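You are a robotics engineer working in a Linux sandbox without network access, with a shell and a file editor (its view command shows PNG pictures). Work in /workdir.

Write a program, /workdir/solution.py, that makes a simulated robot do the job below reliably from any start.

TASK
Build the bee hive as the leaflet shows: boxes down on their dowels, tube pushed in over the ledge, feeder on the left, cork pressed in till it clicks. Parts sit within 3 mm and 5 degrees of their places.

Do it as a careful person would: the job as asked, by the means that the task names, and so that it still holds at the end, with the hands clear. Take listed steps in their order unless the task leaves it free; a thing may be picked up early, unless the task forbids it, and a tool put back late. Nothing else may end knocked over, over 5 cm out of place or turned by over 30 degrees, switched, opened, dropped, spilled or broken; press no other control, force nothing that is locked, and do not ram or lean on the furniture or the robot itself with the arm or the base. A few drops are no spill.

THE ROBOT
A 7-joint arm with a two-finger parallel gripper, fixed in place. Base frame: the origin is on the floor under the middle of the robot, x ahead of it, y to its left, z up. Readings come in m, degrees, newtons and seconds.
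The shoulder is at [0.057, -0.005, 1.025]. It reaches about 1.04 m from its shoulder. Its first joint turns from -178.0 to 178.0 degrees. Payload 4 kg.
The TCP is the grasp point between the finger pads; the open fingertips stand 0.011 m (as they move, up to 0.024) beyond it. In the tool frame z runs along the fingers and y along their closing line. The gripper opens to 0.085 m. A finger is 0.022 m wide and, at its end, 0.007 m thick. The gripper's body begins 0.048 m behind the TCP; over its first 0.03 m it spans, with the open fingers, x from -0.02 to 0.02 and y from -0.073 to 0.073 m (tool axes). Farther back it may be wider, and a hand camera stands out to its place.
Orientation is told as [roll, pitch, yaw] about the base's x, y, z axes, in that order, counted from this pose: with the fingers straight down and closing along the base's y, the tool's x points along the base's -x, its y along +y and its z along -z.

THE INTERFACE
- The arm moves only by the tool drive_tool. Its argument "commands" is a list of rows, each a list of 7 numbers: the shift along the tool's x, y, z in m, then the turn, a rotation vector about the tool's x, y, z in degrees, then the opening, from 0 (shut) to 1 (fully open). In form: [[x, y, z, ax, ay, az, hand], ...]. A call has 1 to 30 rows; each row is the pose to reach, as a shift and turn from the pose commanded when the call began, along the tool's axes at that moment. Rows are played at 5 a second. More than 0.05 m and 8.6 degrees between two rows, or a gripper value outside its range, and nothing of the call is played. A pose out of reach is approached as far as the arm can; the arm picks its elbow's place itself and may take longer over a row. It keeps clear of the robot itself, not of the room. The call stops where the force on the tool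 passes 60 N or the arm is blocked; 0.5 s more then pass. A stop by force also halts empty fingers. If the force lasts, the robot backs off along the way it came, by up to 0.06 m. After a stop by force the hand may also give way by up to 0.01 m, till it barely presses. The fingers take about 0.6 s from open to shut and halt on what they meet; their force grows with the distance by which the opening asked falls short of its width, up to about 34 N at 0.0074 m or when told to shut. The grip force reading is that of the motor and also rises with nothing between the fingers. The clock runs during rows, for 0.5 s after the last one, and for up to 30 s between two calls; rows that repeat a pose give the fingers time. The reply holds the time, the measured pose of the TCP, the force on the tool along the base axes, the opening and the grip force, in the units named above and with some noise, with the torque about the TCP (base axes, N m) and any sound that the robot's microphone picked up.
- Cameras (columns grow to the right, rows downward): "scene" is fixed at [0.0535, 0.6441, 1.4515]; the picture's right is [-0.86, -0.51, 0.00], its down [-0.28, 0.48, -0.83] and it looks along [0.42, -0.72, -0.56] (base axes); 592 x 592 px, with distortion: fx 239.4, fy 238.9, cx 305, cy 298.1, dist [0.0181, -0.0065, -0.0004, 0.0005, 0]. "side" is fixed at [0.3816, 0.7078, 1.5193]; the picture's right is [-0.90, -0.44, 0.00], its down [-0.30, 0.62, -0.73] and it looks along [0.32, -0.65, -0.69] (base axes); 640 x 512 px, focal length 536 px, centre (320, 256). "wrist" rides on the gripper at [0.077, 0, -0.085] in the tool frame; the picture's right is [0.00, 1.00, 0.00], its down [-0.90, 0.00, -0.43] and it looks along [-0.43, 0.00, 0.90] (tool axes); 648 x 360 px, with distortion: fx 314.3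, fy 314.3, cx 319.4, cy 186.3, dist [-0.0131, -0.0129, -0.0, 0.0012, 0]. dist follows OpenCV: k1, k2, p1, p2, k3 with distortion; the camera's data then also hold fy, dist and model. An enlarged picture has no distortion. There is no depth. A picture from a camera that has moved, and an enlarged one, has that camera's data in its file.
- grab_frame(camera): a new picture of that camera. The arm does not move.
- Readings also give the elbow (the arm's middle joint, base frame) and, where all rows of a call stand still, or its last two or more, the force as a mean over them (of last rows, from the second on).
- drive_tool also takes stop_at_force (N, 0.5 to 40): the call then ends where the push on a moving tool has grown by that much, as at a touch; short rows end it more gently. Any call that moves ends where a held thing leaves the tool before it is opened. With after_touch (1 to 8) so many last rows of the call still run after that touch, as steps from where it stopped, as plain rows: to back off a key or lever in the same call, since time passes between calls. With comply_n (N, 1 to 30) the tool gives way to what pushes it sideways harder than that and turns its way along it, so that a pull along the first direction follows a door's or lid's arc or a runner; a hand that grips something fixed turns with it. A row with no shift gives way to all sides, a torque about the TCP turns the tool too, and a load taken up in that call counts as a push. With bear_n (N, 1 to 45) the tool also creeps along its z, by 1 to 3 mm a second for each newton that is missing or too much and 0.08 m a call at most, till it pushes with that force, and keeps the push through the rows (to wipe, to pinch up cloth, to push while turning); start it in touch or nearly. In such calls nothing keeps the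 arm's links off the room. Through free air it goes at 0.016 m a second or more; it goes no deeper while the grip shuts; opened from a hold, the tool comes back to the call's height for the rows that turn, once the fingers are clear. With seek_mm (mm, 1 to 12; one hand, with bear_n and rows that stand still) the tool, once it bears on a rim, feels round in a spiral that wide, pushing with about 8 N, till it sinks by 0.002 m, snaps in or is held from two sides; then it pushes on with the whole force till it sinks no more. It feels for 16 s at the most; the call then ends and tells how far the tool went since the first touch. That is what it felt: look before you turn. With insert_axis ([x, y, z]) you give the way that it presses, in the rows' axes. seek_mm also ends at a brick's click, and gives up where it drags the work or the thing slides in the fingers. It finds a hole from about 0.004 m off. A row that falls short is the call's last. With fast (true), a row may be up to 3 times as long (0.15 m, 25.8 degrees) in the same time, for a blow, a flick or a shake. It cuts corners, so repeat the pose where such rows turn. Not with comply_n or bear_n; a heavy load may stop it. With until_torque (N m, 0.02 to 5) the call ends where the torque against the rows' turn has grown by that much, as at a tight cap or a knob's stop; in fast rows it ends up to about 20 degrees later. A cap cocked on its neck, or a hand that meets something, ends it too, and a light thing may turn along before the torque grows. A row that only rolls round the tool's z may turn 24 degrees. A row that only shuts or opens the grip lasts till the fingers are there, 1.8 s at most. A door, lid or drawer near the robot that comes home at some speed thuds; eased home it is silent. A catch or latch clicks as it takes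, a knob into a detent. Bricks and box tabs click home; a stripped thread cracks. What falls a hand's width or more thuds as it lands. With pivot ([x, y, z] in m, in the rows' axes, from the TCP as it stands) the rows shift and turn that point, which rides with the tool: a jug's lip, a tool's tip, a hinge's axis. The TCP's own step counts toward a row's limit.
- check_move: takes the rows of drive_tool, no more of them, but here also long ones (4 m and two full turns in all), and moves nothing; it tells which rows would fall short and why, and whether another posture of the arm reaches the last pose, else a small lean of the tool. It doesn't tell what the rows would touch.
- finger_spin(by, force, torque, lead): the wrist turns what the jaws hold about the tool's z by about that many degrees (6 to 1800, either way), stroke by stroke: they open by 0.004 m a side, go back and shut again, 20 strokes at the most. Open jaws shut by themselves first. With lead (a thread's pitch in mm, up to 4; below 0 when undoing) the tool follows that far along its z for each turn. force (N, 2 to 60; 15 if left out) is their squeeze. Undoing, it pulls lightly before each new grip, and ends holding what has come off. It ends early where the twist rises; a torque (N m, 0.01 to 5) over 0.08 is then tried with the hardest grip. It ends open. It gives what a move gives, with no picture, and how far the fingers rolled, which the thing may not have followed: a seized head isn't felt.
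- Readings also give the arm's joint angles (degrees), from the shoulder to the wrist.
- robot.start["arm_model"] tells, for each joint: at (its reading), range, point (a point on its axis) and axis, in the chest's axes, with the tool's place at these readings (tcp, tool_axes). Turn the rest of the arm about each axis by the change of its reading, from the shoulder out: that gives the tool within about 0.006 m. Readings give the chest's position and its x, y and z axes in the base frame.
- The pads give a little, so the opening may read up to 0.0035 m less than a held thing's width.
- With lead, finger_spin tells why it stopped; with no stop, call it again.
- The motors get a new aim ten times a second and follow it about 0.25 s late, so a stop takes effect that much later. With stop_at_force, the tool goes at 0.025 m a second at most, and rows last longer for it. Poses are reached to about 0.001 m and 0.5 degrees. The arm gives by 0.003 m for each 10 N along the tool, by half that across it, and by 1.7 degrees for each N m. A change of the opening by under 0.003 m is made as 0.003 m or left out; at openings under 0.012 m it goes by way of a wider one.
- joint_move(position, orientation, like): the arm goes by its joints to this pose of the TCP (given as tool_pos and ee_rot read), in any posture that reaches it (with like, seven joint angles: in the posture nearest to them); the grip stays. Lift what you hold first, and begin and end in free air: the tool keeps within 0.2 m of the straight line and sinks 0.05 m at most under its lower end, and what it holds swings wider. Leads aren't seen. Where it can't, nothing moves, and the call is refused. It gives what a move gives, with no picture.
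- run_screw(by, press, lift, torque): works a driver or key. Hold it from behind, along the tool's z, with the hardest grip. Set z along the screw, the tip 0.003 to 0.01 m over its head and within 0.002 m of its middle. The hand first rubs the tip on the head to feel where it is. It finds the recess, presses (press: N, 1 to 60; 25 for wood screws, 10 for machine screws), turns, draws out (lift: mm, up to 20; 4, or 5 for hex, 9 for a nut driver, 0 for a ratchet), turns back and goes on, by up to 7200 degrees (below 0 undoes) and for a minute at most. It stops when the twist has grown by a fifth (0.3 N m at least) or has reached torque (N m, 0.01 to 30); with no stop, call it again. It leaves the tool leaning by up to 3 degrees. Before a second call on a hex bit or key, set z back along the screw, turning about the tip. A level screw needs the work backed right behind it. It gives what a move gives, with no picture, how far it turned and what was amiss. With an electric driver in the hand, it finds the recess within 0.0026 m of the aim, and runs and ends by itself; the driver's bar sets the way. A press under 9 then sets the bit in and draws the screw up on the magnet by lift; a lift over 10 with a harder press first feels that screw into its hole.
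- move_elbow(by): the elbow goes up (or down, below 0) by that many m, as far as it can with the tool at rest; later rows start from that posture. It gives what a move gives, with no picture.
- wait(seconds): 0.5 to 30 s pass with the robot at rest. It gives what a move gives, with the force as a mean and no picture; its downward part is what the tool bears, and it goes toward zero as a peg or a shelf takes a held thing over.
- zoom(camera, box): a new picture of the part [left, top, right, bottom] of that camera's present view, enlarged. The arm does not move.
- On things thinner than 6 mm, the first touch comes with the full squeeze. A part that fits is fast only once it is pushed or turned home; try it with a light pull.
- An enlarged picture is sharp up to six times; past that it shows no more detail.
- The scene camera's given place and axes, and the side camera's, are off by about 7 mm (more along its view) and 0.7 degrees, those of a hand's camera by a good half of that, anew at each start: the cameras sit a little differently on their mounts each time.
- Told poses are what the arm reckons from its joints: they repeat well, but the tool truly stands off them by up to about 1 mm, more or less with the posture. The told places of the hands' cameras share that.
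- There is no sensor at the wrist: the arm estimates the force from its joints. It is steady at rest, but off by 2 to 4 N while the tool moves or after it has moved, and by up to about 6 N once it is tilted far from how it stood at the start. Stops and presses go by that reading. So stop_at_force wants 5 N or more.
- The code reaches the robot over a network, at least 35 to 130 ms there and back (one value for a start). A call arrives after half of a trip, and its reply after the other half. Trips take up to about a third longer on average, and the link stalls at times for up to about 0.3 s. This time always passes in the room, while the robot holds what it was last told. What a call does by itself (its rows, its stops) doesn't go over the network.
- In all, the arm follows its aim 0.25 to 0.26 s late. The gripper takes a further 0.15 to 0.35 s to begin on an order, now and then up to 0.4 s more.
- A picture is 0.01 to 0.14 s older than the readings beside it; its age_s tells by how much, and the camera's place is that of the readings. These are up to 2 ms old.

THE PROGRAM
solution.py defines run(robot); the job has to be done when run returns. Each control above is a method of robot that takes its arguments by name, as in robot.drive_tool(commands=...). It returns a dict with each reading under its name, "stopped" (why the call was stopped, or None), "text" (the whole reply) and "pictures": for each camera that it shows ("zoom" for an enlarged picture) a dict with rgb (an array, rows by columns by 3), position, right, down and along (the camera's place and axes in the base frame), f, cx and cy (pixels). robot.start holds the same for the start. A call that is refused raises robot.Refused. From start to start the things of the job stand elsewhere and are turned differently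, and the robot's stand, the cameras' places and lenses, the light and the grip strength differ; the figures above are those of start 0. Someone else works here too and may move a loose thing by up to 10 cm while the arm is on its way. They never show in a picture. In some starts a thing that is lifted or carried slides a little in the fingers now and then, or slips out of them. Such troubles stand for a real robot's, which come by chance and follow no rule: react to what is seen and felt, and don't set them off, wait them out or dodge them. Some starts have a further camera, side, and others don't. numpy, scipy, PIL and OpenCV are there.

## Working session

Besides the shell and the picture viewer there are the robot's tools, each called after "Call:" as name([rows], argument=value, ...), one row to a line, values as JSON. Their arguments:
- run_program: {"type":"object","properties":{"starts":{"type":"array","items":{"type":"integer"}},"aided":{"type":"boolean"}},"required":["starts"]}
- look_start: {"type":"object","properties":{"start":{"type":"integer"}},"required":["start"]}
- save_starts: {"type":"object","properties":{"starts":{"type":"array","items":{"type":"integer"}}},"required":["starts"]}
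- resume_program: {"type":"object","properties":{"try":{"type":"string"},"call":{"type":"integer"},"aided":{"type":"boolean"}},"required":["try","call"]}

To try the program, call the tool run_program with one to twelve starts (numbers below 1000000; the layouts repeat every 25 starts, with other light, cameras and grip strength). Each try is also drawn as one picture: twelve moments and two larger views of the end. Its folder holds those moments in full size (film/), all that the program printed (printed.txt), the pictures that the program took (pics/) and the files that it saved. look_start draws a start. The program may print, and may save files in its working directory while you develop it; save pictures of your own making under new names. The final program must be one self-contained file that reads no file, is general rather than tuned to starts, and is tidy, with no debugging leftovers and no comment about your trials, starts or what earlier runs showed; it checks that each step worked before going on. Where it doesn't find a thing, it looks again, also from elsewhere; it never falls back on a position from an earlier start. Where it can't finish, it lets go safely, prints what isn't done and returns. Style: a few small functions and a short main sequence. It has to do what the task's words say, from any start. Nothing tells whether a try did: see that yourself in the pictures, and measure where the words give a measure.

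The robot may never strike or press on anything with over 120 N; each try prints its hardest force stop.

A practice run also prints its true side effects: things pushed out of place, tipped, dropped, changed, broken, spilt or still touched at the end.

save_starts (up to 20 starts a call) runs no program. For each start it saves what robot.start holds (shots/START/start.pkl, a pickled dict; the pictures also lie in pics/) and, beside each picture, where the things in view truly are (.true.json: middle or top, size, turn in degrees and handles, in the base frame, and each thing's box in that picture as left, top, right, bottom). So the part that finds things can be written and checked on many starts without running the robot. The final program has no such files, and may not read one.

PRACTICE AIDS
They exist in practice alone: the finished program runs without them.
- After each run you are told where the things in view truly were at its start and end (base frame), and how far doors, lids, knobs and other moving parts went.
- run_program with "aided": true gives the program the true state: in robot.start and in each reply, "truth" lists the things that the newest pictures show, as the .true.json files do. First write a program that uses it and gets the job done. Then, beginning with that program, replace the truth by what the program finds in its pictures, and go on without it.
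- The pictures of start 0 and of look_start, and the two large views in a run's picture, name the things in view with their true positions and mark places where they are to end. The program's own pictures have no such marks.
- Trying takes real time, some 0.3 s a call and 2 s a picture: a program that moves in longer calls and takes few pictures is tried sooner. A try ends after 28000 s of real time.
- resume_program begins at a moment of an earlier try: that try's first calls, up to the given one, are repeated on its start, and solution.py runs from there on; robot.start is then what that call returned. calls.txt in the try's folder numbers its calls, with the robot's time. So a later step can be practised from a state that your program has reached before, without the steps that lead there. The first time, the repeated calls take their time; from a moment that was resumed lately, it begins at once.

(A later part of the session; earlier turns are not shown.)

View /workdir/runs/056_start245/film.png

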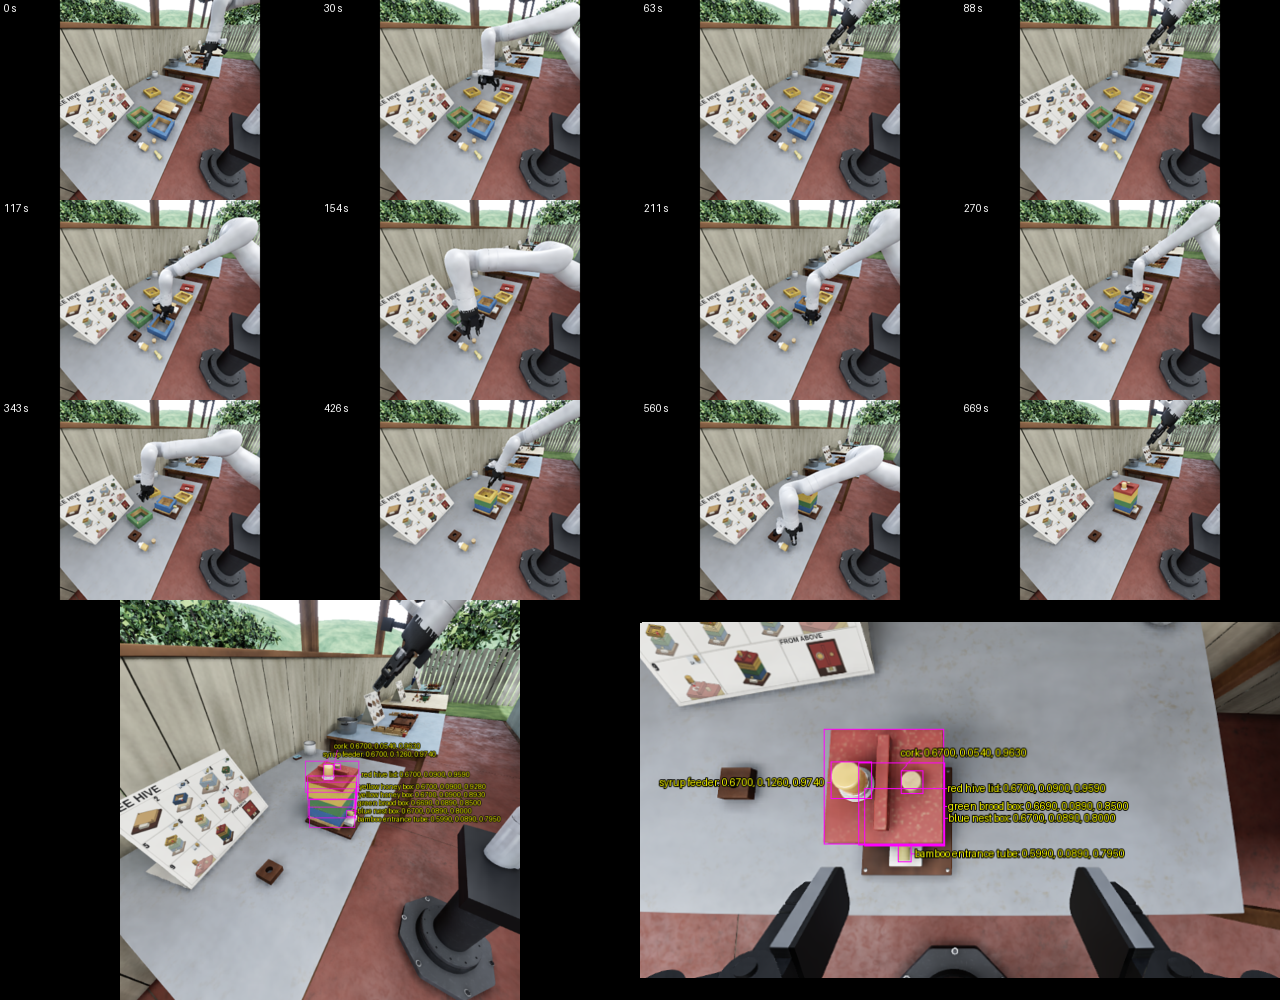

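Call:
run_program(starts=[248,249,250,251,252,253,254,255,256,257,258,259])

```text
start 248: the program ran to its end; ended at 618 s after 304 calls; force stops 0; side effects: none; picture: runs/057_start248/film.png
truly, at the start (base frame, m): blue nest box middle [0.547, 0.295, 0.77], turned -87.0 degrees; green brood box middle [0.739, 0.298, 0.77], turned 96.0 degrees; yellow honey box middle [0.577, -0.094, 0.763], turned 139.0 degrees; yellow honey box middle [0.869, -0.073, 0.763], turned 29.0 degrees; red hive lid middle [0.648, -0.322, 0.759], turned -27.0 degrees; syrup feeder middle [0.662, 0.54, 0.77], turned 76.0 degrees; bamboo entrance tube middle [0.565, 0.48, 0.75], turned -101.0 degrees; cork middle [0.568, 0.411, 0.755], turned 11.0 degrees
truly, at the end (base frame, m): blue nest box middle [0.67, 0.09, 0.8], turned -90.0 degrees; green brood box middle [0.67, 0.09, 0.85], turned 90.0 degrees; yellow honey box middle [0.67, 0.09, 0.928], turned 90.0 degrees; yellow honey box middle [0.67, 0.09, 0.893], turned 90.0 degrees; red hive lid middle [0.67, 0.089, 0.959], turned -90.0 degrees; syrup feeder middle [0.67, 0.125, 0.974], turned 75.0 degrees; bamboo entrance tube middle [0.599, 0.09, 0.795], turned -88.0 degrees; cork middle [0.67, 0.053, 0.963], turned 37.0 degrees
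lid: it has been moved
lid: the arm stopped short (stopped in row 4: the held thing left the tool; the commanded pose is now the measured one)
The hive is built.

start 249: the program ran to its end; ended at 543 s after 293 calls; force stops 0; side effects: none; picture: runs/057_start249/film.png
truly, at the start (base frame, m): blue nest box middle [0.632, 0.199, 0.77], turned -8.0 degrees; green brood box middle [0.802, 0.192, 0.77], turned -179.0 degrees; yellow honey box middle [0.627, -0.205, 0.763], turned -104.0 degrees; yellow honey box middle [0.89, -0.127, 0.763], turned -80.0 degrees; red hive lid middle [0.626, -0.429, 0.759], turned -53.0 degrees; syrup feeder middle [0.809, 0.352, 0.77], turned 151.0 degrees; bamboo entrance tube middle [0.546, 0.325, 0.75], turned -92.0 degrees; cork middle [0.612, 0.341, 0.755], turned 45.0 degrees
truly, at the end (base frame, m): blue nest box middle [0.67, -0.01, 0.8], turned -90.0 degrees; green brood box middle [0.67, -0.009, 0.85], turned 90.0 degrees; yellow honey box middle [0.67, -0.009, 0.928], turned -90.0 degrees; yellow honey box middle [0.67, -0.01, 0.893], turned -90.0 degrees; red hive lid middle [0.67, -0.009, 0.959], turned -90.0 degrees; syrup feeder middle [0.671, 0.027, 0.974], turned 61.0 degrees; bamboo entrance tube middle [0.6, -0.01, 0.795], turned -87.0 degrees; cork middle [0.67, -0.045, 0.963], turned -40.0 degrees
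nest box: it has been moved
The hive is built.

start 250: the program ran to its end; ended at 521 s after 274 calls; force stops 0; side effects: none; picture: runs/057_start250/film.png
truly, at the start (base frame, m): blue nest box middle [0.596, 0.2, 0.77], turned 6.0 degrees; green brood box middle [0.793, 0.2, 0.77], turned 106.0 degrees; yellow honey box middle [0.616, -0.23, 0.763], turned 23.0 degrees; yellow honey box middle [0.908, -0.071, 0.763], turned -13.0 degrees; red hive lid middle [0.601, -0.442, 0.759], turned -73.0 degrees; syrup feeder middle [0.754, 0.426, 0.77], turned -166.0 degrees; bamboo entrance tube middle [0.535, 0.337, 0.75], turned -60.0 degrees; cork middle [0.617, 0.361, 0.755], turned -57.0 degrees
truly, at the end (base frame, m): blue nest box middle [0.67, -0.01, 0.8], turned -90.0 degrees; green brood box middle [0.67, -0.01, 0.85], turned 90.0 degrees; yellow honey box middle [0.67, -0.01, 0.928], turned 90.0 degrees; yellow honey box middle [0.67, -0.01, 0.893], turned -90.0 degrees; red hive lid middle [0.67, -0.01, 0.959], turned -90.0 degrees; syrup feeder middle [0.67, 0.027, 0.974], turned -153.0 degrees; bamboo entrance tube middle [0.599, -0.01, 0.795], turned -90.0 degrees; cork middle [0.67, -0.046, 0.963], turned -146.0 degrees
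The hive is built.

start 251: the program ran to its end; ended at 650 s after 318 calls; force stops 0; side effects: none; picture: runs/057_start251/film.png
truly, at the start (base frame, m): blue nest box middle [0.628, 0.206, 0.77], turned 92.0 degrees; green brood box middle [0.861, 0.221, 0.77], turned -136.0 degrees; yellow honey box middle [0.631, -0.13, 0.763], turned 2.0 degrees; yellow honey box middle [0.876, -0.118, 0.763], turned -12.0 degrees; red hive lid middle [0.649, -0.344, 0.759], turned 175.0 degrees; syrup feeder middle [0.607, 0.471, 0.77], turned 48.0 degrees; bamboo entrance tube middle [0.633, 0.396, 0.75], turned -71.0 degrees; cork middle [0.701, 0.343, 0.755], turned -133.0 degrees
truly, at the end (base frame, m): blue nest box middle [0.72, 0.04, 0.8], turned -90.0 degrees; green brood box middle [0.72, 0.041, 0.85], turned -90.0 degrees; yellow honey box middle [0.72, 0.04, 0.928], turned -90.0 degrees; yellow honey box middle [0.72, 0.041, 0.893], turned -90.0 degrees; red hive lid middle [0.72, 0.04, 0.959], turned -90.0 degrees; syrup feeder middle [0.72, 0.076, 0.974], turned 91.0 degrees; bamboo entrance tube middle [0.649, 0.041, 0.795], turned 98.0 degrees; cork middle [0.72, 0.004, 0.963], turned -110.0 degrees
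entrance tube: it has been moved
entrance tube: it is not where it was
lid: the arm stopped short (stopped in row 9: the held thing left the tool; the commanded pose is now the measured one)
The hive is built.

start 252: the program ran to its end; ended at 543 s after 286 calls; force stops 0; side effects: none; picture: runs/057_start252/film.png
truly, at the start (base frame, m): blue nest box middle [0.522, 0.223, 0.77], turned -92.0 degrees; green brood box middle [0.709, 0.208, 0.77], turned -86.0 degrees; yellow honey box middle [0.534, -0.199, 0.763], turned -83.0 degrees; yellow honey box middle [0.804, -0.171, 0.763], turned -140.0 degrees; red hive lid middle [0.604, -0.384, 0.759], turned -178.0 degrees; syrup feeder middle [0.784, 0.342, 0.77], turned 57.0 degrees; bamboo entrance tube middle [0.564, 0.343, 0.75], turned -105.0 degrees; cork middle [0.646, 0.445, 0.755], turned -118.0 degrees
truly, at the end (base frame, m): blue nest box middle [0.621, -0.011, 0.8], turned -90.0 degrees; green brood box middle [0.621, -0.01, 0.85], turned -90.0 degrees; yellow honey box middle [0.62, -0.01, 0.928], turned -90.0 degrees; yellow honey box middle [0.62, -0.01, 0.893], turned -90.0 degrees; red hive lid middle [0.621, -0.01, 0.959], turned -90.0 degrees; syrup feeder middle [0.621, 0.026, 0.974], turned -33.0 degrees; bamboo entrance tube middle [0.55, -0.011, 0.795], turned -88.0 degrees; cork middle [0.621, -0.046, 0.963], turned 92.0 degrees
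The hive is built.

start 253: the program ran to its end; ended at 537 s after 273 calls; force stops 0; side effects: none; picture: runs/057_start253/film.png
truly, at the start (base frame, m): blue nest box middle [0.565, 0.238, 0.77], turned 111.0 degrees; green brood box middle [0.794, 0.245, 0.77], turned 18.0 degrees; yellow honey box middle [0.573, -0.14, 0.763], turned -1.0 degrees; yellow honey box middle [0.81, -0.135, 0.763], turned 26.0 degrees; red hive lid middle [0.644, -0.42, 0.759], turned -59.0 degrees; syrup feeder middle [0.637, 0.448, 0.77], turned 56.0 degrees; bamboo entrance tube middle [0.541, 0.391, 0.75], turned -70.0 degrees; cork middle [0.613, 0.367, 0.755], turned -81.0 degrees
truly, at the end (base frame, m): blue nest box middle [0.67, 0.04, 0.8], turned -90.0 degrees; green brood box middle [0.67, 0.04, 0.85], turned -90.0 degrees; yellow honey box middle [0.67, 0.04, 0.928], turned 90.0 degrees; yellow honey box middle [0.67, 0.039, 0.893], turned 90.0 degrees; red hive lid middle [0.67, 0.04, 0.959], turned -90.0 degrees; syrup feeder middle [0.67, 0.077, 0.974], turned 87.0 degrees; bamboo entrance tube middle [0.599, 0.039, 0.795], turned -88.0 degrees; cork middle [0.67, 0.004, 0.963], turned -52.0 degrees
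The hive is built.

start 254: the program ran to its end; ended at 604 s after 303 calls; force stops 0; side effects: none; picture: runs/057_start254/film.png
truly, at the start (base frame, m): blue nest box middle [0.578, 0.266, 0.77], turned 5.0 degrees; green brood box middle [0.765, 0.275, 0.77], turned -81.0 degrees; yellow honey box middle [0.612, -0.104, 0.763], turned -83.0 degrees; yellow honey box middle [0.845, -0.144, 0.763], turned -9.0 degrees; red hive lid middle [0.642, -0.32, 0.759], turned -159.0 degrees; syrup feeder middle [0.729, 0.532, 0.77], turned -104.0 degrees; bamboo entrance tube middle [0.556, 0.456, 0.75], turned -117.0 degrees; cork middle [0.557, 0.396, 0.755], turned 39.0 degrees
truly, at the end (base frame, m): blue nest box middle [0.67, 0.09, 0.8], turned -90.0 degrees; green brood box middle [0.67, 0.09, 0.85], turned -90.0 degrees; yellow honey box middle [0.669, 0.09, 0.928], turned -90.0 degrees; yellow honey box middle [0.669, 0.09, 0.893], turned 90.0 degrees; red hive lid middle [0.669, 0.09, 0.959], turned -90.0 degrees; syrup feeder middle [0.669, 0.126, 0.974], turned -91.0 degrees; bamboo entrance tube middle [0.599, 0.089, 0.795], turned -88.0 degrees; cork middle [0.669, 0.054, 0.963], turned 35.0 degrees
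upper honey box: it has been moved
cork: the arm stopped short (stopped in row 4: the held thing left the tool; the commanded pose is now the measured one)
The hive is built.

start 255: the program ran to its end; ended at 721 s after 389 calls; force stops 0; side effects: none; picture: runs/057_start255/film.png
truly, at the start (base frame, m): blue nest box middle [0.522, 0.248, 0.77], turned 104.0 degrees; green brood box middle [0.704, 0.255, 0.77], turned -81.0 degrees; yellow honey box middle [0.542, -0.155, 0.763], turned -73.0 degrees; yellow honey box middle [0.834, 0.01, 0.763], turned 75.0 degrees; red hive lid middle [0.587, -0.372, 0.759], turned 93.0 degrees; syrup feeder middle [0.67, 0.38, 0.776], turned -90.0 degrees; bamboo entrance tube middle [0.524, 0.374, 0.75], turned -122.0 degrees; cork middle [0.705, 0.454, 0.755], turned -63.0 degrees
truly, at the end (base frame, m): blue nest box middle [0.62, 0.039, 0.8], turned -90.0 degrees; green brood box middle [0.62, 0.039, 0.85], turned -90.0 degrees; yellow honey box middle [0.62, 0.039, 0.928], turned -90.0 degrees; yellow honey box middle [0.62, 0.039, 0.893], turned 90.0 degrees; red hive lid middle [0.621, 0.04, 0.959], turned -90.0 degrees; syrup feeder middle [0.621, 0.076, 0.974], turned -47.0 degrees; bamboo entrance tube middle [0.55, 0.039, 0.795], turned 88.0 degrees; cork middle [0.621, 0.004, 0.963], turned -42.0 degrees
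entrance tube: it has been moved
entrance tube: it is not where it was
lower honey box: the arm stopped short (stopped in row 5: the held thing left the tool; the commanded pose is now the measured one)
lid: the arm stopped short (stopped in row 6: the held thing left the tool; the commanded pose is now the measured one)
The hive is built.

start 256: the program ran to its end; ended at 546 s after 275 calls; force stops 0; side effects: none; picture: runs/057_start256/film.png
truly, at the start (base frame, m): blue nest box middle [0.473, 0.229, 0.77], turned -77.0 degrees; green brood box middle [0.697, 0.232, 0.77], turned -87.0 degrees; yellow honey box middle [0.484, -0.163, 0.763], turned 102.0 degrees; yellow honey box middle [0.715, -0.125, 0.763], turned -16.0 degrees; red hive lid middle [0.633, -0.374, 0.759], turned 156.0 degrees; syrup feeder middle [0.504, 0.503, 0.77], turned -176.0 degrees; bamboo entrance tube middle [0.524, 0.423, 0.75], turned -97.0 degrees; cork middle [0.464, 0.39, 0.755], turned -101.0 degrees
truly, at the end (base frame, m): blue nest box middle [0.57, 0.04, 0.8], turned -90.0 degrees; green brood box middle [0.57, 0.04, 0.85], turned -90.0 degrees; yellow honey box middle [0.57, 0.039, 0.928], turned 90.0 degrees; yellow honey box middle [0.57, 0.04, 0.893], turned -90.0 degrees; red hive lid middle [0.57, 0.039, 0.959], turned -90.0 degrees; syrup feeder middle [0.57, 0.074, 0.974], turned -147.0 degrees; bamboo entrance tube middle [0.499, 0.039, 0.795], turned -87.0 degrees; cork middle [0.57, 0.003, 0.963], turned -93.0 degrees
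The hive is built.

start 257: the program ran to its end; ended at 578 s after 291 calls; force stops 0; side effects: none; picture: runs/057_start257/film.png
truly, at the start (base frame, m): blue nest box middle [0.472, 0.306, 0.77], turned -114.0 degrees; green brood box middle [0.661, 0.273, 0.77], turned -97.0 degrees; yellow honey box middle [0.507, -0.138, 0.763], turned -81.0 degrees; yellow honey box middle [0.785, -0.029, 0.763], turned -106.0 degrees; red hive lid middle [0.502, -0.378, 0.759], turned 47.0 degrees; syrup feeder middle [0.629, 0.496, 0.77], turned 64.0 degrees; bamboo entrance tube middle [0.428, 0.462, 0.75], turned -102.0 degrees; cork middle [0.526, 0.436, 0.755], turned 163.0 degrees
truly, at the end (base frame, m): blue nest box middle [0.57, 0.089, 0.8], turned -90.0 degrees; green brood box middle [0.57, 0.09, 0.85], turned -90.0 degrees; yellow honey box middle [0.57, 0.09, 0.928], turned -90.0 degrees; yellow honey box middle [0.57, 0.09, 0.893], turned -90.0 degrees; red hive lid middle [0.57, 0.089, 0.959], turned -90.0 degrees; syrup feeder middle [0.571, 0.125, 0.974], turned 79.0 degrees; bamboo entrance tube middle [0.499, 0.089, 0.795], turned -88.0 degrees; cork middle [0.57, 0.053, 0.963], turned -177.0 degrees
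The hive is built.

start 258: the program ran to its end; ended at 618 s after 327 calls; force stops 0; side effects: none; picture: runs/057_start258/film.png
truly, at the start (base frame, m): blue nest box middle [0.515, 0.322, 0.77], turned -84.0 degrees; green brood box middle [0.774, 0.268, 0.77], turned 45.0 degrees; yellow honey box middle [0.57, -0.125, 0.763], turned 77.0 degrees; yellow honey box middle [0.851, 0.027, 0.763], turned 71.0 degrees; red hive lid middle [0.697, -0.329, 0.759], turned 48.0 degrees; syrup feeder middle [0.754, 0.484, 0.77], turned -60.0 degrees; bamboo entrance tube middle [0.524, 0.431, 0.75], turned -93.0 degrees; cork middle [0.476, 0.53, 0.755], turned 78.0 degrees
truly, at the end (base frame, m): blue nest box middle [0.62, 0.09, 0.8], turned -90.0 degrees; green brood box middle [0.62, 0.089, 0.85], turned 90.0 degrees; yellow honey box middle [0.621, 0.09, 0.928], turned 90.0 degrees; yellow honey box middle [0.621, 0.09, 0.893], turned 90.0 degrees; red hive lid middle [0.621, 0.091, 0.959], turned -90.0 degrees; syrup feeder middle [0.621, 0.127, 0.974], turned -31.0 degrees; bamboo entrance tube middle [0.549, 0.09, 0.795], turned -89.0 degrees; cork middle [0.62, 0.055, 0.963], turned 79.0 degrees
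upper honey box: it has been moved
The hive is built.

start 259: the program ran to its end; ended at 627 s after 307 calls; force stops 0; side effects: none; picture: runs/057_start259/film.png
truly, at the start (base frame, m): blue nest box middle [0.463, 0.307, 0.77], turned -1.0 degrees; green brood box middle [0.666, 0.26, 0.77], turned -104.0 degrees; yellow honey box middle [0.539, -0.175, 0.763], turned -92.0 degrees; yellow honey box middle [0.784, -0.032, 0.763], turned -129.0 degrees; red hive lid middle [0.572, -0.399, 0.759], turned 134.0 degrees; syrup feeder middle [0.705, 0.402, 0.757], turned -151.0 degrees; bamboo entrance tube middle [0.428, 0.455, 0.75], turned -80.0 degrees; cork middle [0.527, 0.462, 0.755], turned 111.0 degrees
truly, at the end (base frame, m): blue nest box middle [0.57, 0.09, 0.8], turned -90.0 degrees; green brood box middle [0.569, 0.089, 0.85], turned -90.0 degrees; yellow honey box middle [0.569, 0.089, 0.928], turned -90.0 degrees; yellow honey box middle [0.569, 0.09, 0.893], turned -90.0 degrees; red hive lid middle [0.569, 0.089, 0.959], turned -90.0 degrees; syrup feeder middle [0.569, 0.125, 0.974], turned -160.0 degrees; bamboo entrance tube middle [0.499, 0.09, 0.795], turned -91.0 degrees; cork middle [0.569, 0.053, 0.963], turned 123.0 degrees
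The hive is built.
```

```bash
cd /workdir && cmp solution.py tmp/final_v5.py && cmp solution.py runs/057_start259/solution.py && echo identical; grep -nE "open\(|pickle|truth|imwrite|debug|TODO|start [0-9]" solution.py; for k in "left the tool" "has been moved" "have missed" "hive is built" "Not done"; do echo "$k: $(cat runs/05[567]_*/printed.txt | grep -c "$k") events in $(grep -l "$k" runs/05[567]_*/printed.txt | wc -l) tries"; done
```

```text
identical
left the tool: 10 events in 8 tries
has been moved: 14 events in 14 tries
have missed: 2 events in 2 tries
hive is built: 36 events in 36 tries
Not done: 0 events in 0 tries
```

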